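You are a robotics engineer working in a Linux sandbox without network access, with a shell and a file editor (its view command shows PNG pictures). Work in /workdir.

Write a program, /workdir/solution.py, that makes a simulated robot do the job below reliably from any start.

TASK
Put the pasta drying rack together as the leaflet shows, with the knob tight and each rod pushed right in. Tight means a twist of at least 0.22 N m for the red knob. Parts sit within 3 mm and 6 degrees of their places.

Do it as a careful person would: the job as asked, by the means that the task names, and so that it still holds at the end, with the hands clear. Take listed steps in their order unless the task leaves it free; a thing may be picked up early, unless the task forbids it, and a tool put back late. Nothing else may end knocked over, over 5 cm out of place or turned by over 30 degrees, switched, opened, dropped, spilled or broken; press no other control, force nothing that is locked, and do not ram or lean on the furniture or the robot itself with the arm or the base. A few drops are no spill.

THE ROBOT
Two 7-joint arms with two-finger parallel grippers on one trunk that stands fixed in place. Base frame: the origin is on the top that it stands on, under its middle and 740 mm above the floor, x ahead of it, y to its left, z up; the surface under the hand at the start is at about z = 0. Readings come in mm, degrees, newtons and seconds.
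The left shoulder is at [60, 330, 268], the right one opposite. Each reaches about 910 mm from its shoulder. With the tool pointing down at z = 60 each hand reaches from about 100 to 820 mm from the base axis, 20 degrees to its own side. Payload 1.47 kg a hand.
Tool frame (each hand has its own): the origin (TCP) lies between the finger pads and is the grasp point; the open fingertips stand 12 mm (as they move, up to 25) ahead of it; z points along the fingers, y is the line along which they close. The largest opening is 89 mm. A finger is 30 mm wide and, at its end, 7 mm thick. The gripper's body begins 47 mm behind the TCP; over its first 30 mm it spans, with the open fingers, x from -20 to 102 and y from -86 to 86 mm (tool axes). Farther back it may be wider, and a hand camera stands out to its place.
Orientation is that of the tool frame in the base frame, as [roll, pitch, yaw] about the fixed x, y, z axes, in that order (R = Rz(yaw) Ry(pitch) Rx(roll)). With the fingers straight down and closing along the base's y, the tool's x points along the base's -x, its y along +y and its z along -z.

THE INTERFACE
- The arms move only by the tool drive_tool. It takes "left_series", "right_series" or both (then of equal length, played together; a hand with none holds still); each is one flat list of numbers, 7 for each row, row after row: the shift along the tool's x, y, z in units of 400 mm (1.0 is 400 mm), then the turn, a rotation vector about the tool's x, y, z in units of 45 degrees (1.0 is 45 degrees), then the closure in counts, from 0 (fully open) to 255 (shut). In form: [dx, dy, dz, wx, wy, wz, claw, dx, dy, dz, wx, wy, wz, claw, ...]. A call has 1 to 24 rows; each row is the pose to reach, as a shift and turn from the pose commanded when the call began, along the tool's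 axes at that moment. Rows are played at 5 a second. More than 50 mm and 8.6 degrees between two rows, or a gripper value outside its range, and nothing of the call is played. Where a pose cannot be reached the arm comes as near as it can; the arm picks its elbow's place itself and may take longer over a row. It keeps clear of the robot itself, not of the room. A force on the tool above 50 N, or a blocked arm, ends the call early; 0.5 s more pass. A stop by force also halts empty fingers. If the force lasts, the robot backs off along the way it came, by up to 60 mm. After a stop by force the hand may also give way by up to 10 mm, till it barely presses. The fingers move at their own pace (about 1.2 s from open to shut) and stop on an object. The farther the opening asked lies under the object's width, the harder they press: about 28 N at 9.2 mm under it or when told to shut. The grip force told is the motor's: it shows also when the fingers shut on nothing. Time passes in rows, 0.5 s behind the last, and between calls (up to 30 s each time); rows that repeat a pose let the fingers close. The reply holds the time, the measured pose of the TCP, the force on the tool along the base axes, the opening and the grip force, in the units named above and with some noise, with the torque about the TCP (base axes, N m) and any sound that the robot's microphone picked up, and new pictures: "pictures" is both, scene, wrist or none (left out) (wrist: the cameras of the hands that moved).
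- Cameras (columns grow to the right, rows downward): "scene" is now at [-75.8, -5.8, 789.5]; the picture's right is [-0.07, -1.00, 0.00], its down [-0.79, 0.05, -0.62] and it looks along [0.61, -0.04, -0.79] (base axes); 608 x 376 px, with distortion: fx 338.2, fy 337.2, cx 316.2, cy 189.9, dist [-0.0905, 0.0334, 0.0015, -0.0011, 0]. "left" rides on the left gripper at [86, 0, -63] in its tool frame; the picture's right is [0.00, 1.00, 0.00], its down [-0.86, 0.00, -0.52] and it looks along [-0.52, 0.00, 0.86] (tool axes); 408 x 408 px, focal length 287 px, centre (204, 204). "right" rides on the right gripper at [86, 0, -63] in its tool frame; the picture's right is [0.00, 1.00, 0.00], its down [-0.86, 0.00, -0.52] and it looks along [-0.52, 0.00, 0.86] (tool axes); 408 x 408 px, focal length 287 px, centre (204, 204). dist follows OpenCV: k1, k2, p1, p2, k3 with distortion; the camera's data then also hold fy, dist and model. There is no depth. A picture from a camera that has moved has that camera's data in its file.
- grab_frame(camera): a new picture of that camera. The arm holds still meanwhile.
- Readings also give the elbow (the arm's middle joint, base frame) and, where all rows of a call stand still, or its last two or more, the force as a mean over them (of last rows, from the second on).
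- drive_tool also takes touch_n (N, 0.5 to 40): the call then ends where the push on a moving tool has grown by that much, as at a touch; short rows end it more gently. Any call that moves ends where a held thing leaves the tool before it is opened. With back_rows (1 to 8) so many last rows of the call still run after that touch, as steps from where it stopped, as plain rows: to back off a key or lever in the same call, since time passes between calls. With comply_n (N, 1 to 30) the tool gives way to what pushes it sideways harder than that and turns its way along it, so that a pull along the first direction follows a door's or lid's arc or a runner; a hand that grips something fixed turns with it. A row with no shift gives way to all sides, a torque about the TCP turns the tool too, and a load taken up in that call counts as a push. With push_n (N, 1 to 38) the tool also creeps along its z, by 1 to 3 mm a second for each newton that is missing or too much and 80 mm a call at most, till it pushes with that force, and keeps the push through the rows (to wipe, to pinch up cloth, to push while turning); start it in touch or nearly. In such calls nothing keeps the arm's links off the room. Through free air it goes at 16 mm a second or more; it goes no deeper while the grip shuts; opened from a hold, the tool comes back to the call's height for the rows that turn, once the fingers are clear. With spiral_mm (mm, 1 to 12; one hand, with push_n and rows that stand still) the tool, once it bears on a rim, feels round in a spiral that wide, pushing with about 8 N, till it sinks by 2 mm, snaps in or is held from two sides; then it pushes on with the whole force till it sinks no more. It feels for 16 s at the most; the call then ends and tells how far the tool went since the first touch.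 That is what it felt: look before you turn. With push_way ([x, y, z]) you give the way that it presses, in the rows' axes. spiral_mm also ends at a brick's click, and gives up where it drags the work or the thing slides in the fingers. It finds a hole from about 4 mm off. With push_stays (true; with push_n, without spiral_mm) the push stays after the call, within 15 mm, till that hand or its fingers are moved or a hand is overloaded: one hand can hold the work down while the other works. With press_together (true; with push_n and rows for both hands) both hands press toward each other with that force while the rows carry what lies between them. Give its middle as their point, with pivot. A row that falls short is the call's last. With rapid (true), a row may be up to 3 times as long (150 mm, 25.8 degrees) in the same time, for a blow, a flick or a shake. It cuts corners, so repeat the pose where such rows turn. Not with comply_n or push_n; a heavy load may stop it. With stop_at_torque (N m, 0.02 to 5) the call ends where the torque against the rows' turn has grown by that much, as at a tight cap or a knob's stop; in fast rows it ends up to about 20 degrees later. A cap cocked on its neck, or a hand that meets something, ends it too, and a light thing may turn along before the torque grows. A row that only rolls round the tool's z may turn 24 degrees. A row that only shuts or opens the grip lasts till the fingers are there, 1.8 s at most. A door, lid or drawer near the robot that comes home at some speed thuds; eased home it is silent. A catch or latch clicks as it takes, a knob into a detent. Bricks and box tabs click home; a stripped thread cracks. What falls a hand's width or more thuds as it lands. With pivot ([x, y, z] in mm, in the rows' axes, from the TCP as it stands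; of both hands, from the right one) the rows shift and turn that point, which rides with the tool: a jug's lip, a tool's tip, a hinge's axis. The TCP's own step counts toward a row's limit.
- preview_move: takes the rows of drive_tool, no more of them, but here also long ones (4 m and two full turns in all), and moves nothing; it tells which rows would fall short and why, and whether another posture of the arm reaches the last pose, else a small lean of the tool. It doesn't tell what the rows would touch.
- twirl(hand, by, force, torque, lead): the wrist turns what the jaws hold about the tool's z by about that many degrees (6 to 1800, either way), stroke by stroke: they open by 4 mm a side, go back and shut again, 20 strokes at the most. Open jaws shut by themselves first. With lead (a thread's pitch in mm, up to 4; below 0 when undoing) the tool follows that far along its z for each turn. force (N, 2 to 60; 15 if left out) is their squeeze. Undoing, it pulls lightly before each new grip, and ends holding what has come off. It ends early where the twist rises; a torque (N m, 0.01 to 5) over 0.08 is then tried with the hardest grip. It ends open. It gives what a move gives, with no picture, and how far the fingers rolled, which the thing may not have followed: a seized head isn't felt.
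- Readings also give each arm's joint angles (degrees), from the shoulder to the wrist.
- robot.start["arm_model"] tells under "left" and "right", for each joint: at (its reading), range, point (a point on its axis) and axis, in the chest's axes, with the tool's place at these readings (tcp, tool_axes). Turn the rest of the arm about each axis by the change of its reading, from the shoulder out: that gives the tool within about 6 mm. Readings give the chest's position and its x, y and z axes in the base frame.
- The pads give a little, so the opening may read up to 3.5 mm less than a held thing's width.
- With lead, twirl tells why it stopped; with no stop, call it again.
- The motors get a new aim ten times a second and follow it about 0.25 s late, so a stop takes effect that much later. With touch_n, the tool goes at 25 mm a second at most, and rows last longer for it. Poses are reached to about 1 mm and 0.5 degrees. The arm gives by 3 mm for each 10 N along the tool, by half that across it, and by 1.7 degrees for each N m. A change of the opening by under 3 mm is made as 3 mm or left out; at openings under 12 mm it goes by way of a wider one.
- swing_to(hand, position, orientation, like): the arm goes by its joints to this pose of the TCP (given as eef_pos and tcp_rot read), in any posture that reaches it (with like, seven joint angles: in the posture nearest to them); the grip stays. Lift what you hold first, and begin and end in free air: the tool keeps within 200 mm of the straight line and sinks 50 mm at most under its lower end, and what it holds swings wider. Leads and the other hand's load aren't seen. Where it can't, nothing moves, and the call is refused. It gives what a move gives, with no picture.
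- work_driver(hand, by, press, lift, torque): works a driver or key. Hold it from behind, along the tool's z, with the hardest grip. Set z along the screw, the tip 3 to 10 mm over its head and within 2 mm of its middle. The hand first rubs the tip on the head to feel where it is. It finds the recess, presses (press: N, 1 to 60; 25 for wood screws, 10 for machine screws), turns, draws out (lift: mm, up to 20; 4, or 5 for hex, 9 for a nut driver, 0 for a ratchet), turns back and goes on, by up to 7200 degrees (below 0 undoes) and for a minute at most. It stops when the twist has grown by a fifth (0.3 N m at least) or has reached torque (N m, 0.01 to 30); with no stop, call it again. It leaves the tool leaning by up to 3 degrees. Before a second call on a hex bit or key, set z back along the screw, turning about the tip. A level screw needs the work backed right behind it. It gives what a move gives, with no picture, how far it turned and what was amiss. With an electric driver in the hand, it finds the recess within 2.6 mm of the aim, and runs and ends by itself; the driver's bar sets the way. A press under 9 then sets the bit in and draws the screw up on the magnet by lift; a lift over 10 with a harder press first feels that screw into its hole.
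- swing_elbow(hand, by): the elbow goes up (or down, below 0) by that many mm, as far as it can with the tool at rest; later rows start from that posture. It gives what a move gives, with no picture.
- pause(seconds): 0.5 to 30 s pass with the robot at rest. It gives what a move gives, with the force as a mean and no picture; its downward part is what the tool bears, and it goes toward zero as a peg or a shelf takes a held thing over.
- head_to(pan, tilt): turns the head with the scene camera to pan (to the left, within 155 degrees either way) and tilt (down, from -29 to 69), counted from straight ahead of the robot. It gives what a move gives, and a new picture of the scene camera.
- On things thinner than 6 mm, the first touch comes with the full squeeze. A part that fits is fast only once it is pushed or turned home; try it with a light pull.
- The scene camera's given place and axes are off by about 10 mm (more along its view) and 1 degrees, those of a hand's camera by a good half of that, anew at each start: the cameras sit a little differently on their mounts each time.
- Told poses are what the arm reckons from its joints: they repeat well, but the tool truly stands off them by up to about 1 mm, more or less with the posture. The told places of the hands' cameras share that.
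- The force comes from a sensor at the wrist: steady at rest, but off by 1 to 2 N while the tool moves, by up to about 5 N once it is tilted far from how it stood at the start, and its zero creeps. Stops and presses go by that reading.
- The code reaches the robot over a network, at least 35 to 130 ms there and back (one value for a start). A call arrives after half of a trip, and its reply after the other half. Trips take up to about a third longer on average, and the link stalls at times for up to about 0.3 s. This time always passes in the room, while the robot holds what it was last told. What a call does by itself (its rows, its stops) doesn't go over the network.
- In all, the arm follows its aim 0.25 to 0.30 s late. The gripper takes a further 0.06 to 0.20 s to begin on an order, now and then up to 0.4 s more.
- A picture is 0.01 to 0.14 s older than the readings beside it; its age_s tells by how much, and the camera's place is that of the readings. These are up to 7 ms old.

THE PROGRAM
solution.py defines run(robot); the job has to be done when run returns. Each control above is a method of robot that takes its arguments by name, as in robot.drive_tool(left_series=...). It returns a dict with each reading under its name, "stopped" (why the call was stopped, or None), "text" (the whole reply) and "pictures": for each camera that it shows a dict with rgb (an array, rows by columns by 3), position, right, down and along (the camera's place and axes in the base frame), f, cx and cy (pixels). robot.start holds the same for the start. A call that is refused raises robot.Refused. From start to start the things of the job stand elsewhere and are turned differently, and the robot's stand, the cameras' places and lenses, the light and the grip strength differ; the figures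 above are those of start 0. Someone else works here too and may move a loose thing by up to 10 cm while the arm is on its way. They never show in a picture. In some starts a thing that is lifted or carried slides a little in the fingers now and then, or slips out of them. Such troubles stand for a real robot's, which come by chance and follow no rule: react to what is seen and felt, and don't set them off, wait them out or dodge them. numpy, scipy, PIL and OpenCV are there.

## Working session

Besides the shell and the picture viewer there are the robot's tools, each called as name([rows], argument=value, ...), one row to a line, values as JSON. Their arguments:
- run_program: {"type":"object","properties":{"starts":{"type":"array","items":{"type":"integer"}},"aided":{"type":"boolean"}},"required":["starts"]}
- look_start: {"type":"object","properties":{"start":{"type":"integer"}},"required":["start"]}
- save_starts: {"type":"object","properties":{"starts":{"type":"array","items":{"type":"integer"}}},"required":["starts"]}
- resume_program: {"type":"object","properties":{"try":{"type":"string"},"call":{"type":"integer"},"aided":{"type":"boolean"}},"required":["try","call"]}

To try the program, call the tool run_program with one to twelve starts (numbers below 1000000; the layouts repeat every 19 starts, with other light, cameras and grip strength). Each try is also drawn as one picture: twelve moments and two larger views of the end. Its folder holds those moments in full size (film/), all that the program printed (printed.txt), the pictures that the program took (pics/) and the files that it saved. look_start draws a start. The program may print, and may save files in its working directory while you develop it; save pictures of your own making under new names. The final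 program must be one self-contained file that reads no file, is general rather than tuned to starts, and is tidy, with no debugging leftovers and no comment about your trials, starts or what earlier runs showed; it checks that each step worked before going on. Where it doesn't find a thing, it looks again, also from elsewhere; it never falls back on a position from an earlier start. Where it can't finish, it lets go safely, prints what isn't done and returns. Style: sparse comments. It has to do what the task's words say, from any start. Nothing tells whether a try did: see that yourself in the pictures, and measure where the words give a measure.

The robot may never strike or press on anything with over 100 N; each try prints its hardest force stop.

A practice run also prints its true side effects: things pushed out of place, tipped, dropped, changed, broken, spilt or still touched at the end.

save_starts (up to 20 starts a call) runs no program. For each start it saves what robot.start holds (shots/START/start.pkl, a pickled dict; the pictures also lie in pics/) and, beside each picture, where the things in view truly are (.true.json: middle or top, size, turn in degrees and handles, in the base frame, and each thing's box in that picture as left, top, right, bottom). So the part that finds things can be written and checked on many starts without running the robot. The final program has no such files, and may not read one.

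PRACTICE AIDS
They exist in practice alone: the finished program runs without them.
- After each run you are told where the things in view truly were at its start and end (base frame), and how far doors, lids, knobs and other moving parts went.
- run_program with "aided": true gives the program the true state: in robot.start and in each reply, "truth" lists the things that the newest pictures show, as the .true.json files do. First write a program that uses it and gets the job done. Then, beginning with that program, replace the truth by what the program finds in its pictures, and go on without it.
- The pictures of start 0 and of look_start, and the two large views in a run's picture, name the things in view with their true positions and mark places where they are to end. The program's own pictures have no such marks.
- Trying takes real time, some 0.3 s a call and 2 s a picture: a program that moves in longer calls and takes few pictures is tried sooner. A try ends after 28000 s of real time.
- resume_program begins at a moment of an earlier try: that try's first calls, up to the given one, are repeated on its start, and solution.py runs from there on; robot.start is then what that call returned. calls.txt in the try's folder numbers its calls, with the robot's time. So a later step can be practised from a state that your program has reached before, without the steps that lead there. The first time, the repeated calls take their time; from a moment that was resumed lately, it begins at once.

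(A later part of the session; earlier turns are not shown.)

```bash
cd /workdir && wc -l src/*.py dev/*.py && cat src/a_geom.py src/b_shapes.py
```

```text
    89 src/a_geom.py
   267 src/b_shapes.py
   344 src/c_vision.py
    85 src/d_chain.py
   294 src/e_arm.py
    95 src/f_parts.py
    48 src/g_grasp.py
   168 src/h_survey.py
   147 src/i_handle.py
    42 dev/armfit.py
    51 dev/base.py
    14 dev/build.py
   125 dev/eng.py
    54 dev/lib.py
     6 dev/m1.py
    13 dev/m2.py
    80 dev/measure.py
    25 dev/ov.py
    49 dev/rec.py
    12 dev/sheet.py
    33 dev/t1.py
    27 dev/t2.py
    21 dev/t_cal.py
    28 dev/t_col.py
    21 dev/t_find.py
    14 dev/t_leaf.py
    13 dev/t_row.py
    14 dev/t_tray.py
  2179 total
"""Assembles the pasta drying rack: feet, post, hubs, collar, washer, knob, then eight rods."""
from collections import namedtuple

import cv2
import numpy as np
from scipy.sparse import csr_matrix
from scipy.sparse.csgraph import dijkstra
from scipy.spatial import cKDTree
from scipy.spatial.transform import Rotation

EX, EY, EZ = np.eye(3)
HANDS = ('left', 'right')


class Failed(Exception):
    """A step could not be done."""


# ---------------------------------------------------------------- poses (4 x 4, mm and degrees)

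def unit(v):
    return np.asarray(v, float) / np.linalg.norm(v)


def shift(x=0.0, y=0.0, z=0.0):
    T = np.eye(4)
    T[:3, 3] = x, y, z
    return T


def turn(axis, angle):
    T = np.eye(4)
    T[:3, :3] = cv2.Rodrigues(np.radians(angle) * np.asarray(axis, float))[0]
    return T


def pose(R, p):
    T = np.eye(4)
    T[:3, :3], T[:3, 3] = R, p
    return T


def inv(T):
    return pose(T[:3, :3].T, -T[:3, :3].T @ T[:3, 3])


def apply(T, points):
    return np.asarray(points, float) @ T[:3, :3].T + T[:3, 3]


def rotvec(R):
    return Rotation.from_matrix(R[:3, :3]).as_rotvec(degrees=True)


def nudge(T, d):
    """T shifted by d[:3] and turned about its own origin by d[3:], in the outer axes."""
    return pose(turn(d[3:], 1)[:3, :3] @ T[:3, :3], T[:3, 3] + d[:3])


def gap(A, B):
    """The nudge that takes B to A."""
    return np.r_[A[:3, 3] - B[:3, 3], rotvec(A[:3, :3] @ B[:3, :3].T)]


def apart(A, B):
    d = gap(A, B)
    return np.linalg.norm(d[:3]), np.linalg.norm(d[3:])


def between(A, B, s):
    return nudge(A, s * gap(B, A))


def heading(v):
    return np.degrees(np.arctan2(v[1], v[0]))


def lean(T):
    return np.degrees(np.arccos(np.clip(T[2, 2], -1, 1)))


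def wrap(angle, period=360):
    return (angle + period / 2) % period - period / 2


def upright(x, y, z, yaw=0.0):
    return shift(x, y, z) @ turn(EZ, yaw)


# ---------------------------------------------------------------- the parts' shapes

TRAY_Z, TRAY_HALF = 10.0, (165.0, 175.0)
FOOT_H, POST_SEAT, POST_SHOULDER, SHAFT_TOP, STUD_TOP = 24.0, 23.0, 160.0, 251.3, 267.5
HUB_R, HUB_H, BORE_Z, COLLAR_H, WASHER_H, ROD_HALF = 36.0, 38.0, 14.0, 16.0, 2.5, 75.0
ROD_ROW = 38.0 * (np.arange(8) - 3.5)
KNOB_HEAD = [(10.5, 9.5), (16, 15.5), (17, 25), (13.5, 30), (6, 32)]


class Shape:
    """Edges to look for, convex solids that hide things, and surface points to keep clear of."""

    def __init__(self):
        self.edges, self.drums, self.rounds, self.solids, self.skin = [], [], [], [], []

    def line(self, a, b, weight=1.0, spacing=4.0):
        a, b = np.array(a, float), np.array(b, float)
        n = max(3, round(np.linalg.norm(b - a) / spacing))
        along = ((np.arange(n) + 1) / (n + 1))[:, None]
        self.edges.append((a + along * (b - a), np.tile(unit(b - a), (n, 1)), np.full(n, weight)))

    def loop(self, corners, weight=1.0, spacing=4.0):
        for a, b in zip(np.roll(corners, 1, 0), corners):
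            self.line(a, b, weight, spacing)

    def square(self, half, z, weight=1.0):
        self.loop([(half, half, z), (-half, half, z), (-half, -half, z), (half, -half, z)], weight, 2.4)

    def ring(self, radius, T, weight=1.0, n=32):
        out = circle(n)
        self.edges.append((apply(T, out * radius), np.cross(EZ, out) @ T[:3, :3].T, np.full(n, weight)))

    def prism(self, outline, y0, y1, spacing=5.0):
        """A convex outline in x and z, drawn out along y."""
        outline = np.array(outline, float)
        sides = np.roll(outline, -1, 0) - outline
        normals = np.c_[sides[:, 1], -sides[:, 0]] / np.linalg.norm(sides, axis=1)[:, None]
        normals *= np.sign(((outline - outline.mean(0)) * normals).sum(1))[:, None]
        faces = np.c_[normals[:, 0], np.zeros(len(sides)), normals[:, 1], (normals * outline).sum(1)]
        self.solids.append(np.r_[faces, [[0, 1, 0, y1], [0, -1, 0, -y0]]])
        for corner, side in zip(outline, sides):
            for x, z in np.linspace(corner, corner + side, int(np.linalg.norm(side) / spacing) + 1, False):
                self.skin += [(x, y, z) for y in np.linspace(y0, y1, int((y1 - y0) / spacing) + 2)]

    def box(self, xs, ys, zs):
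        self.prism([(xs[0], zs[0]), (xs[1], zs[0]), (xs[1], zs[1]), (xs[0], zs[1])], *ys)

    def drum(self, radius, z0, z1, weight=1.0, top=None):
        """A cylinder, or a cone if its top radius differs."""
        top = radius if top is None else top
        slope = (top - radius) / (z1 - z0)
        faces = np.c_[circle(16)[:, :2], np.full(16, -slope), np.full(16, 0.985 * radius - slope * z0)]
        self.solids.append(np.r_[faces / np.hypot(1, slope), [[0, 0, 1, z1], [0, 0, -1, -z0]]])
        for r, z in np.linspace((radius, z0), (top, z1), int((z1 - z0) / 6) + 2):
            self.skin += list(circle(int(r) + 3) * r + z * EZ)
        for r in np.arange(top - 6, 0, -6):
            self.skin += list(circle(int(r) + 3) * r + z1 * EZ)
        if weight:
            self.drums.append((radius, z0, z1, weight))

    def rounded(self, profile, n):
        """A smooth convex body of revolution: only its outline shows."""
        self.rounds.append((np.concatenate([circle(40) * r + z * EZ for r, z in profile]), n))
        for (r0, z0), (r1, z1) in zip(profile, profile[1:]):
            self.drum(r0, z0, z1, 0, r1)

    def samples(self, eye):
        """Points, directions, weights and edge numbers of all edges, as seen from the eye."""
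        edges = list(self.edges)
        for radius, z0, z1, weight in self.drums:
            reach = np.hypot(*eye[:2])
            if reach > radius:
                z = np.linspace(z0, z1, max(3, round((z1 - z0) / 4)) + 2)[1:-1]
                for sign in (1, -1):
                    a = np.arctan2(eye[1], eye[0]) + sign * np.arccos(radius / reach)
                    points = np.c_[np.tile([radius * np.cos(a), radius * np.sin(a)], (len(z), 1)), z]
                    edges.append((points, np.tile(EZ, (len(z), 1)), np.full(len(z), weight)))
        edges += [outline(points, eye, n) for points, n in self.rounds]
        number = np.concatenate([np.full(len(e[2]), k) for k, e in enumerate(edges)])
        return (*(np.concatenate(column) for column in zip(*edges)), number)

    def hides(self, points, eye, shrink=0.35):
        hidden = np.zeros(len(points), bool)
        for faces in self.solids:
            a = points @ faces[:, :3].T - faces[:, 3] + shrink
            b = faces[:, :3] @ eye - faces[:, 3] + shrink
            cross = a / (a - b + 1e-12)
            enter = np.where(a > 0, np.where(b > 0, 2, cross), 0).max(1)
            hidden |= enter < np.where((a <= 0) & (b > 0), cross, 1).min(1)
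        return hidden

    def done(self):
        self.skin = np.array(self.skin)
        self.middle = (self.skin.min(0) + self.skin.max(0)) / 2
        self.radius = np.linalg.norm(self.skin - self.middle, axis=1).max()
        return self


def circle(n):
    a = np.arange(n) * 2 * np.pi / n
    return np.c_[np.cos(a), np.sin(a), np.zeros(n)]


def outline(points, eye, n):
    """Evenly spread samples of a convex body's outline."""
    rays = points - eye
    rays /= np.linalg.norm(rays, axis=1)[:, None]
    flat = rays @ np.linalg.svd(rays.mean(0)[None])[2].T
    flat = flat[:, 1:] / np.abs(flat[:, :1])
    hull = cv2.convexHull(1e3 * flat.astype(np.float32), returnPoints=False)[:, 0]
    hull = np.r_[hull, hull[0]]
    length = np.r_[0, np.cumsum(np.minimum(np.linalg.norm(np.diff(flat[hull], axis=0), axis=1), 0.4))]
    at = (np.arange(n) + 0.5) * length[-1] / n
    k = np.searchsorted(length, at) - 1
    a, b = points[hull[k]], points[hull[k + 1]]
    share = ((at - length[k]) / (length[k + 1] - length[k]))[:, None]
    return a + share * (b - a), (b - a) / np.linalg.norm(b - a, axis=1)[:, None], np.ones(n)


def foot_shape(notch_up):
    s = Shape()
    notch = [(23, 24), (23, 12), (-23, 12), (-23, 24)] if notch_up else []
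    arch = [] if notch_up else [(-23, 0), (-23, 12), (23, 12), (23, 0)]
    side = [(-110, 0), *arch, (110, 0), (110, 14), (85, 24), *notch, (-85, 24), (-110, 14)]
    for (x0, z0), (x1, z1) in zip(np.roll(side, 1, 0), side):
        for y in (-22, 22):
            s.line((x0, y, z0), (x1, y, z1), 0.3 if z0 == z1 == 0 else 1.0, 6)
        s.line((x1, -22, z1), (x1, 22, z1), 0.3 if z1 == 0 or abs(x1) == 85 else 1.0, 5)
    s.square(8.22, 12 if notch_up else 24)
    for k in (1, -1):
        s.prism([(23 * k, 0), (110 * k, 0), (110 * k, 14), (85 * k, 24), (23 * k, 24)], -22, 22)
    s.box((-25, 25), (-22, 22), (0, 12) if notch_up else (12, 24))
    return s.done()


def post_shape():
    s = Shape()
    for z0, z1, end in ((0, POST_SEAT, 0), (POST_SHOULDER, SHAFT_TOP, SHAFT_TOP)):
        for x, y in ((1, 1), (-1, 1), (-1, -1), (1, -1)):
            s.line((7.6 * x, 7.6 * y, z0), (7.6 * x, 7.6 * y, z1))
        s.square(7.6, end)
    s.box((-7.6, 7.6), (-7.6, 7.6), (0, SHAFT_TOP))
    s.ring(16, shift(z=POST_SEAT))
    s.ring(16, shift(z=POST_SHOULDER))
    s.drum(16, POST_SEAT, POST_SEAT + 9)
    s.drum(16, POST_SEAT + 8, POST_SEAT + 18, 0, 13)
    s.drum(13.1, POST_SEAT + 17, POST_SHOULDER - 17)
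    s.drum(13, POST_SHOULDER - 18, POST_SHOULDER - 8, 0, 16)
    s.drum(16, POST_SHOULDER - 9, POST_SHOULDER)
    s.drum(3.5, SHAFT_TOP - 1, STUD_TOP - 1)
    s.ring(2.6, shift(z=STUD_TOP), 0.5, 12)
    return s.done()


def hub_shape(first_bore):
    s = Shape()
    s.ring(HUB_R, shift(), 0.4, 48)
    s.ring(HUB_R, shift(z=25.9), 1.0, 48)
    s.ring(17, shift(z=25.9), 0.3)
    s.ring(17, shift(z=HUB_H))
    s.square(8.15, HUB_H)
    s.drum(HUB_R, 0, 25.9)
    s.drum(17, 25, HUB_H)
    for k in range(4):
        s.ring(5.15, turn(EZ, first_bore + 90 * k) @ shift(HUB_R - 0.2, 0, BORE_Z) @ turn(EY, 90), 1.0, 16)
    return s.done()


def collar_shape():
    s = Shape()
    s.ring(16.9, shift(), 0.5)
    s.ring(16.9, shift(z=COLLAR_H))
    s.square(8.3, COLLAR_H)
    s.square(8.3, 0)
    s.drum(16.9, 0, COLLAR_H)
    return s.done()


def washer_shape():
    s = Shape()
    for z in (0, WASHER_H):
        s.ring(17, shift(z=z), 1.0 if z else 0.5, 40)
        s.ring(4.1, shift(z=z), 1.0, 16)
    s.drum(17, 0, WASHER_H, 0)
    return s.done()


def knob_shape():
    s = Shape()
    s.ring(11.2, shift(), 1.0, 24)
    s.drum(11, 0, 7)
    s.drum(10, 6, 11, 0)
    s.rounded(KNOB_HEAD, 48)
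    return s.done()


def rod_shape():
    s = Shape()
    s.rounded([(3.5, -ROD_HALF), (5, 2.5 - ROD_HALF), (5, ROD_HALF - 2.5), (3.5, ROD_HALF)], 80)
    return s.done()


def row_shape():
    """The eight rods side by side on their two rails."""
    s = Shape()
    for y in ROD_ROW:
        s.loop([(-ROD_HALF, y - 5, 27), (ROD_HALF, y - 5, 27), (ROD_HALF, y + 5, 27), (-ROD_HALF, y + 5, 27)], 1.0, 12)
    for x in (-46, -38, 38, 46):
        for y in ROD_ROW[1:]:
            s.line((x, y - 30, 22), (x, y - 8, 22), 1.0, 12)
    s.box((-46, 46), (ROD_ROW[0], ROD_ROW[-1]), (TRAY_Z, 11))
    return s.done()


def tray_shape():
    s = Shape()
    x, y = TRAY_HALF
    for k in (1, -1):
        s.line((k * x, 12 - y, TRAY_Z), (k * x, y - 12, TRAY_Z), 1.0, 12)
        s.line((12 - x, k * y, TRAY_Z), (x - 12, k * y, TRAY_Z), 1.0, 12)
    s.prism([(-x, 0), (x, 0), (x, TRAY_Z), (-x, TRAY_Z)], -y, y, 8)
    return s.done()


def props_shape(places, half_width, half_length, height):
    """Blocks on a tray, at these places along x, that carry a part."""
    s = Shape()
    for x in places:
        s.box((x - half_width, x + half_width), (-half_length, half_length), (TRAY_Z, height))
    return s.done()


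def leaflet_shape():
    s = Shape()
    s.loop([(0, 215, 1), (0, -215, 1), (-155, -215, 255), (-155, 215, 255)], 1.0, 16)
    s.loop([(0, 215, 2), (-195, 215, 2), (-195, -215, 2), (0, -215, 2)], 1.0, 16)
    s.prism([(0, 0), (-155, 255), (-158, 253), (-4, 0)], -215, 215, 10)
    s.prism([(0, 0), (0, 2), (-195, 2), (-195, 0)], -215, 215, 30)
    return s.done()


def finger_tip(width):
    """How far the fingertips stand ahead of the TCP at this opening."""
    return float(np.interp(width, [0, 19, 37, 54, 72, 89], [24.6, 25.2, 24.7, 22.5, 18.6, 12.7]))


def finger_shape(width):
    s = Shape()
    tip = finger_tip(width)
    for half, inner, outer, back, front in ((16, 0, 7.5, 50, -0.3), (13, 4, 14.5, 50, 13), (16, 0, 24, 90, 44)):
        for k in (1, -1):
            ys = sorted([k * (width / 2 + inner), k * (width / 2 + outer)])
            s.prism([(-half, tip - back), (half, tip - back), (half, tip - front), (-half, tip - front)], *ys, 50)
    return s.done()


class Body:
    """A thing: T is its pose in the base frame, or in the tool frame of the hand that holds it."""

    def __init__(self, name, shape, T=None):
        self.name, self.shape, self.T, self.hand = name, shape, T, None
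        self.pivot = shape.middle

    def at(self, tools):
        return self.T if self.hand is None else tools[self.hand] @ self.T
```

```bash
cd /workdir && cat src/c_vision.py
```

```text
# ---------------------------------------------------------------- seeing

class Sight:
    """A camera's pose and lens, and where the robot stands in its way."""

    def __init__(self, lens, camera, hand, tools, screens, balls):
        self.camera, self.hand, self.tools, self.screens, self.balls = camera, hand, tools, screens, balls
        self.focal = np.array([lens['f'], lens.get('fy', lens['f'])])
        self.centre = np.array([lens['cx'], lens['cy']]) - 0.5
        self.dist = np.array(lens.get('dist', np.zeros(5)), float)
        self.size = np.array(np.shape(lens['rgb'])[1::-1])

    def project(self, points, camera=None):
        """Pixels of the points, and which of them fall inside the picture."""
        q = apply(inv(self.camera if camera is None else camera), points)
        xy = q[..., :2] / np.maximum(q[..., 2:], 1)
        r2 = (xy ** 2).sum(-1, keepdims=True)
        if self.dist.any():
            k1, k2, p1, p2, _ = self.dist
            skew = 2 * xy.prod(-1, keepdims=True) * [p1, p2] + (r2 + 2 * xy ** 2) * [p2, p1]
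            xy = xy * (1 + k1 * r2 + k2 * r2 ** 2) + skew
        uv = self.centre + self.focal * xy
        return uv, (q[..., 2] > 20) & (r2[..., 0] < 2.5) & (uv > 3).all(-1) & (uv < self.size - 4).all(-1)

    def hidden(self, points, bodies, eye):
        hidden = np.zeros(len(points), bool)
        rays = points - eye
        length = np.linalg.norm(rays, axis=1)
        rays = rays / length[:, None]

        def crossed(centre, radius):
            along = np.clip(rays @ (centre - eye), 0, length)
            return np.linalg.norm(eye + along[:, None] * rays - centre, axis=1) < radius

        for shape, T in self.screens + [(b.shape, b.at(self.tools)) for b in bodies]:
            near = ~hidden & crossed(apply(T, shape.middle), shape.radius)
            if near.any():
                hidden[near] = shape.hides(apply(inv(T), points[near]), apply(inv(T), eye))
        for ball in self.balls:
            if self.project(ball[:3])[1] or np.linalg.norm(ball[:3] - eye) < 8 * ball[3]:
                hidden |= crossed(ball[:3], ball[3])
        return hidden

    def edges(self, body, scenery, camera=None):
        """The body's edge samples that can be seen and told apart: points, directions, weights, numbers."""
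        camera = self.camera if camera is None else camera
        T = body.at(self.tools)
        points, ways, weights, numbers = body.shape.samples(apply(inv(T), camera[:3, 3]))
        points, ways = apply(T, points), ways @ T[:3, :3].T
        uv, keep = self.project(points, camera)
        tangents = self.project(points + ways, camera)[0] - uv
        scale = np.linalg.norm(tangents, axis=1)
        keep &= scale > 0.2 * np.median(scale)
        keep[keep] = ~self.hidden(points[keep], [body] + [b for b in scenery if b is not body], camera[:3, 3])
        k = np.flatnonzero(keep)
        t = tangents[k] / scale[k, None]
        offsets = uv[k][:, None] - uv[k]
        across = np.abs(offsets[..., 0] * t[:, 1, None] - offsets[..., 1] * t[:, 0, None])
        twin = (across < 2.2) & (np.abs(offsets).max(2) < 5) & (np.abs(t @ t.T) > 0.9) & (numbers[k][:, None] != numbers[k])
        return points[k], ways[k], weights[k] * np.where(twin.any(1), 0.15, 1), numbers[k]


class View(Sight):
    """A picture, with its edges in light and in hue."""

    def __init__(self, picture, *where):
        super().__init__(picture, *where)
        self.rgb = np.asarray(picture['rgb'])
        image = cv2.GaussianBlur(self.rgb.astype(np.float32), (0, 0), 0.65)
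        grey = image.mean(2)
        hue = cv2.GaussianBlur((image - grey[..., None]) / (grey[..., None] + 12), (0, 0), 0.5)
        self.light = cv2.GaussianBlur(grey, (0, 0), 1.5) + 30
        self.gx, self.gy = (np.dstack([1.7 * cv2.Scharr(grey, -1, *d), 3 * self.light[..., None] * cv2.Scharr(hue, -1, *d)]) / 32
                            for d in ((1, 0), (0, 1)))
        grain = np.dstack([(self.gx ** 2 - self.gy ** 2).sum(2), 2 * (self.gx * self.gy).sum(2)])
        grain = cv2.GaussianBlur(grain, (0, 0), 0.6)
        # Edge direction as a doubled angle; the length nears 1 on any clear edge.
        self.grain = grain / (np.linalg.norm(grain, axis=2) + (0.06 * self.light) ** 2)[:, :, None]

    def nearest_edges(self, uv, tangents, reach):
        """For each sample: how far along its normal the picture's edge lies, and how clear that is."""
        normals = tangents[:, ::-1] * [-1, 1]
        steps = np.arange(-reach - 0.5, reach + 0.6, 0.5)
        gx = gy = 0
        for aside in (-1.2, 0, 1.2):
            at = ((uv + aside * tangents)[:, None] + steps[:, None] * normals[:, None]).astype(np.float32)
            gx = gx + cv2.remap(self.gx, at, None, cv2.INTER_CUBIC) / 3
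            gy = gy + cv2.remap(self.gy, at, None, cv2.INTER_CUBIC) / 3
        across = np.linalg.norm(gx * normals[:, 0, None, None] + gy * normals[:, 1, None, None], axis=2)
        along = np.linalg.norm(gx * tangents[:, 0, None, None] + gy * tangents[:, 1, None, None], axis=2)
        light = cv2.remap(self.light, uv[:, None].astype(np.float32), None, cv2.INTER_LINEAR)
        contrast = (np.maximum(across - along, 0) / np.maximum(light, 30))[:, 1:-1]
        peak = (across[:, 1:-1] >= across[:, :-2]) & (across[:, 1:-1] > across[:, 2:])
        clear = peak * contrast ** 2 / (contrast ** 2 + 0.03 ** 2)
        best = (clear * contrast ** 0.3 * np.exp(-(steps[1:-1] / reach) ** 2)).argmax(1)
        rows = np.arange(len(best))
        a, b, c = (across[rows, best + k] for k in range(3))
        fine = np.clip(0.25 * (a - c) / np.minimum(a - 2 * b + c, -1e-6), -0.5, 0.5)
        return steps[best + 1] + fine, clear[rows, best]

    def match(self, body, scenery, reach, camera=None):
        """Pixel offsets of the body's edges, their clarity and weights, and their slopes against a shift of the point."""
        camera = self.camera if camera is None else camera
        points, ways, weights, numbers = self.edges(body, scenery, camera)
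        if len(points) < 4:
            return None
        uv = self.project(points, camera)[0]
        tangents = self.project(points + 0.1 * ways, camera)[0] - uv
        tangents /= np.linalg.norm(tangents, axis=1)[:, None]
        offsets, clear = self.nearest_edges(uv, tangents, reach)
        normals = tangents[:, ::-1] * [-1, 1]
        slopes = np.column_stack([((self.project(points + 0.1 * e, camera)[0] - uv) * normals).sum(1) / 0.1 for e in np.eye(3)])
        return points, offsets, clear, weights, numbers, slopes

    def tint(self, body, scenery):
        """Redness, yellowness and lightness (against its surroundings) of the body's lit side, if most of it shows."""
        T = body.at(self.tools)
        points = apply(T, body.shape.skin[::len(body.shape.skin) // 300 + 1])
        uv, keep = self.project(points)
        keep[keep] = ~self.hidden(points[keep], [b for b in scenery if b is not body], self.camera[:3, 3])
        if keep.mean() < 0.5:
            return None
        inner = np.zeros(self.rgb.shape[:2], np.uint8)
        cv2.fillConvexPoly(inner, cv2.convexHull(np.round(uv[keep]).astype(np.int32)), 1)
        around = cv2.dilate(inner, np.ones((21, 21))) > cv2.dilate(inner, np.ones((5, 5)))
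        pixels = self.rgb[cv2.erode(inner, np.ones((3, 3))) > 0] + 1.0
        if len(pixels) < 12:
            return None
        r, g, b = np.log(np.median(pixels[pixels.sum(1) >= np.median(pixels.sum(1))], 0))
        return np.array([r - g, g - b, r - np.log(np.percentile(self.rgb[around, 0], 75) + 1.0)])


def pivot_of(body, T):
    return np.zeros(3) if body.hand else apply(T, body.pivot)


def swung(T, d, pivot):
    return shift(*(pivot + d[:3])) @ turn(d[3:], 1) @ shift(*-pivot) @ T


def twist_rows(slopes, arms, R):
    """Slopes against a shift and a turn, both given in the axes R."""
    return np.c_[slopes @ R, np.radians(np.cross(arms, slopes)) @ R]


def support(views, body, scenery, cameras=None):
    """The share of the body's visible edges that the pictures show, and how much edge is visible."""
    found = total = 0.0
    for k, view in enumerate(views):
        seen = view.match(body, scenery, 2, None if cameras is None else cameras[k])
        if seen:
            _, offsets, clear, weights, _, _ = seen
            found += (weights * clear * np.exp(-offsets ** 2)).sum()
            total += weights.sum()
    return found / (total + 4), total


def fit(views, doubts, scenery, slacks=None, reaches=(4, 3, 2, 2), priors=None, mounts=None, starts=None):
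    """Moves the bodies in doubts (body: six deviations) till their edges lie on the pictures' edges.

    A slack (mm, degrees) lets a view's camera stand off its told pose. With mounts (hand: camera
    in the tool frame) those are corrected too. Returns each body's support."""
    bodies = list(doubts)
    priors = [b.T if priors is None else priors.get(b, b.T) for b in bodies]
    pivots = [pivot_of(b, T) for b, T in zip(bodies, priors)]
    slacks = [(0.3, 0.06)] * len(views) if slacks is None else slacks
    spread = np.concatenate([doubts[b] for b in bodies] + [np.repeat(s, 3) for s in slacks] + [np.repeat((8, 1), 3)] * 2)
    state = np.zeros((len(spread) // 6, 6))
    for k, body in enumerate(bodies):
        state[k] = gap(body.T @ inv(priors[k]) @ shift(*pivots[k]), shift(*pivots[k]))
    for j, camera in enumerate(starts or []):
        state[len(bodies) + j] = gap(camera, views[j].camera)

    def cameras():
        return [nudge(v.camera if mounts is None else v.tools[v.hand] @ nudge(mounts[v.hand], state[HANDS.index(v.hand) - 2]),
                      state[len(bodies) + j]) for j, v in enumerate(views)]

    for reach in reaches:
        rows, offsets, weights, groups = [], [], [], []
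        for j, (view, camera) in enumerate(zip(views, cameras())):
            for k, body in enumerate(bodies):
                seen = view.match(body, scenery, reach, camera)
                if seen is None:
                    continue
                points, offset, clear, weight, numbers, slopes = seen
                outer = view.tools[body.hand] if body.hand else np.eye(4)
                J = np.zeros((len(points),) + state.shape)
                J[:, k] = twist_rows(slopes, points - apply(outer, pivots[k] + state[k, :3]), outer[:3, :3])
                J[:, len(bodies) + j] = -twist_rows(slopes, points - camera[:3, 3], np.eye(3))
                if mounts is not None:
                    J[:, HANDS.index(view.hand) - 2] = -twist_rows(slopes, points - camera[:3, 3], view.tools[view.hand][:3, :3])
                rows.append(J.reshape(len(points), -1))
                offsets.append(offset)
                weights.append(clear * weight)
                groups.append(numbers + 1000 * len(groups))
        if not rows:
            break
        J, offsets, weights = np.concatenate(rows), np.concatenate(offsets), np.concatenate(weights)
        groups = np.unique(np.concatenate(groups), return_inverse=True)[1]
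        member = csr_matrix((np.ones(len(groups)), (groups, np.arange(len(groups)))))
        step, scale = np.zeros(state.size), reach / 4
        for _ in range(4):
            w = weights / (1 + ((offsets - J @ step) / scale) ** 2) ** 1.5 / scale ** 2
            # Each edge as a whole may seem shifted by a fraction of a pixel.
            shared, shared_offset = member @ (J * w[:, None]), member @ (w * offsets)
            share = 1 / (member @ w + 1 / 0.2 ** 2)
            H = J.T @ (J * w[:, None]) - shared.T @ (shared * share[:, None]) + np.diag(spread ** -2.0)
            step = np.linalg.solve(H, J.T @ (w * offsets) - shared.T @ (share * shared_offset) - state.ravel() / spread ** 2)
        state += step.reshape(-1, 6)
        for k, body in enumerate(bodies):
            body.T = swung(priors[k], state[k], pivots[k])
    found = {body: support(views, body, scenery, cameras())[0] for body in bodies}
    if mounts is not None:
        for k, hand in enumerate(HANDS):
            mounts[hand] = nudge(mounts[hand], state[k - 2])
        for view in views:
            view.camera = view.tools[view.hand] @ mounts[view.hand]
    return found


def hunt(views, body, doubt, scenery, tries=3000, keep=4):
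    """Poses within the doubt whose edges run roughly along edges in the pictures, best first."""
    rng = np.random.default_rng(1)
    pivot, doubt = pivot_of(body, body.T), np.asarray(doubt, float)
    outlines = []
    for view in views:
        points, ways, weights, _ = view.edges(body, scenery)
        k = rng.permutation(len(points))[:110]
        outer = view.tools[body.hand] if body.hand else np.eye(4)
        if len(k) > 3:
            outlines.append((view, inv(outer) @ view.camera, apply(inv(outer), points[k]) - pivot, ways[k] @ outer[:3, :3], weights[k]))
    if not outlines:
        return [body.T]

    def rate(moves, blur):
        R = Rotation.from_rotvec(moves[:, 3:], degrees=True).as_matrix().transpose(0, 2, 1)
        total = -0.01 * ((moves / doubt) ** 2).sum(1) * sum(o[4].sum() for o in outlines) / 6
        for view, camera, points, ways, weights in outlines:
            moved = points @ R + (pivot + moves[:, :3])[:, None]
            uv = view.project(moved, camera)[0]
            t = view.project(moved + ways @ R, camera)[0] - uv
            grain = cv2.remap(cv2.GaussianBlur(view.grain, (0, 0), blur), uv.astype(np.float32), None, cv2.INTER_LINEAR)
            agree = (grain[..., 0] * (t[..., 1] ** 2 - t[..., 0] ** 2) - 2 * grain[..., 1] * t.prod(-1)) / ((t ** 2).sum(-1) + 1e-9)
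            total += np.maximum(agree, -0.1) @ weights
        return total

    def distinct(moves, scores, n):
        lever = np.r_[np.ones(3), np.full(3, np.radians(body.shape.radius) / 2)]
        chosen = []
        for k in np.argsort(-scores)[:400]:
            if len(chosen) < n and all(np.linalg.norm((moves[k] - m) * lever) > 2.5 for m in chosen):
                chosen.append(moves[k])
        return np.array(chosen)

    moves = rng.uniform(-1.8, 1.8, (tries, 6)) * doubt
    moves[0] = 0
    moves = distinct(moves, rate(moves, 2.5), 24)
    for blur, shrink in ((2.0, 0.35), (1.3, 0.18), (0.8, 0.08)):
        cloud = moves[:, None] + rng.normal(size=(len(moves), 50, 6)) * doubt * shrink * (np.arange(50) > 0)[:, None]
        scores = rate(cloud.reshape(-1, 6), blur).reshape(len(moves), -1)
        moves, scores = cloud[np.arange(len(moves)), scores.argmax(1)], scores.max(1)
    return [swung(body.T, d, pivot) for d in distinct(moves, scores, keep)]


def locate(views, body, doubt, scenery, slacks=None, tries=3000):
    """Searches the body's doubt and leaves it at the best fitting pose. Returns the support."""
    prior, results = body.T, []
    for start in [prior] + hunt(views, body, doubt, scenery, tries):
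        body.T = start
        score = fit(views, {body: doubt}, scenery, slacks, (3, 2, 2), {body: prior})[body]
        results.append((score, body.T))
    score, body.T = max(results, key=lambda r: r[0])
    return score


class Ground:
    """The views' edges laid flat on a grid at any height over table and trays, to search for shapes."""

    def __init__(self, views, area, cell, scenery=(), trays=()):
        self.cell, self.levels = cell, {}
        spans = [np.arange(low, high, cell) for low, high in zip(np.min(area, 0)[:2], np.max(area, 0)[:2])]
        self.points = np.dstack([*np.meshgrid(*spans, indexing='ij'), np.zeros((len(spans[0]), len(spans[1])))])
        self.points[..., 2] = floor_at(self.points, trays)
        coarse = self.points[::4, ::4] + 20 * EZ
        self.views = []
        for view in views:
            free = view.project(coarse)[1]
            free[free] = ~view.hidden(coarse[free], scenery, view.camera[:3, 3])
            free = cv2.resize(cv2.erode(free.astype(np.uint8), np.ones((3, 3))), self.points.shape[1::-1])
            if free.sum() > 50:
                i, j = np.nonzero(free)
                window = np.s_[i.min():i.max() + 2, j.min():j.max() + 2]
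                self.views.append((view, window, free[window]))

    def level(self, z):
        if z not in self.levels:
            total, count = np.zeros(self.points.shape[:2] + (2,)), np.full(self.points.shape[:2], 1e-9)
            for view, window, free in self.views:
                uv, inside = view.project(self.points[window] + z * EZ)
                grain = cv2.remap(view.grain, uv.astype(np.float32), None, cv2.INTER_LINEAR)
                angle = np.arctan2(grain[..., 1], grain[..., 0]) / 2
                normal = np.dstack([np.cos(angle), np.sin(angle)])
                dx, dy = np.gradient(view.project(self.points[window] * [1, 1, 0] + z * EZ)[0], axis=(0, 1))
                angle = 2 * np.arctan2((normal * dy).sum(2), (normal * dx).sum(2))
                weight = inside * free * np.abs(dx[..., 0] * dy[..., 1] - dx[..., 1] * dy[..., 0])
                total[window] += np.dstack([np.cos(angle), np.sin(angle)]) * (weight * np.linalg.norm(grain, axis=2))[..., None]
                count[window] += weight
            self.levels[z] = cv2.GaussianBlur((total / count[..., None]).astype(np.float32), (0, 0), 0.8)
        return self.levels[z]

    def scan(self, shape, rest, period, keep):
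        """The best places for the shape lying as in rest, turned about the vertical: (score, pose)."""
        eye = apply(inv(rest), [0, 0, 3000])
        points, ways, weights, numbers = shape.samples(eye)
        seen = ~shape.hides(points, eye)
        points, ways = apply(rest, points), ways @ rest[:3, :3].T
        seen &= (weights > 0.55) & (np.abs(ways[:, 2]) < 0.6)
        points, ways, numbers = points[seen], ways[seen], numbers[seen]
        weights = np.bincount(numbers)[numbers] ** -0.3
        heights = np.round(points[:, 2] / 5) * 5
        pad = int(np.linalg.norm(points[:, :2], axis=1).max() / self.cell) + 2
        m, n = self.points.shape[:2]
        best, best_yaw = np.full((m, n), -1.0, np.float32), np.zeros((m, n))
        layers = {z: np.pad(self.level(z), ((pad, pad), (pad, pad), (0, 0))).transpose(2, 0, 1).copy() for z in set(heights)}
        for yaw in np.linspace(0, period, max(1, int(np.radians(period) * pad / 1.6)), False):
            cells = np.round(apply(turn(EZ, yaw), points)[:, :2] / self.cell).astype(int) + pad
            angle = 2 * (np.arctan2(ways[:, 1], ways[:, 0]) + np.radians(yaw + 90))
            score = np.zeros((m, n), np.float32)
            for (i, j), z, a, w in zip(cells, heights, angle, weights / weights.sum()):
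                for layer, factor in zip(layers[z], (np.cos(a), np.sin(a))):
                    cv2.scaleAdd(layer[i:i + m, j:j + n], w * factor, score, score)
            best_yaw[score > best] = yaw
            best = np.maximum(best, score)
        i, j = np.nonzero(best >= cv2.dilate(best, np.ones((9, 9))))
        order = np.argsort(-best[i, j])[:keep]
        return [(best[a, b], upright(*self.points[a, b], best_yaw[a, b]) @ rest) for a, b in zip(i[order], j[order])]


def floor_at(points, trays):
    """The height of the table or tray under these points."""
    z = np.zeros(np.shape(points)[:-1])
    for tray in trays:
        z = np.where((np.abs(apply(inv(tray.T), points)[..., :2]) < TRAY_HALF).all(-1), TRAY_Z, z)
    return z
```

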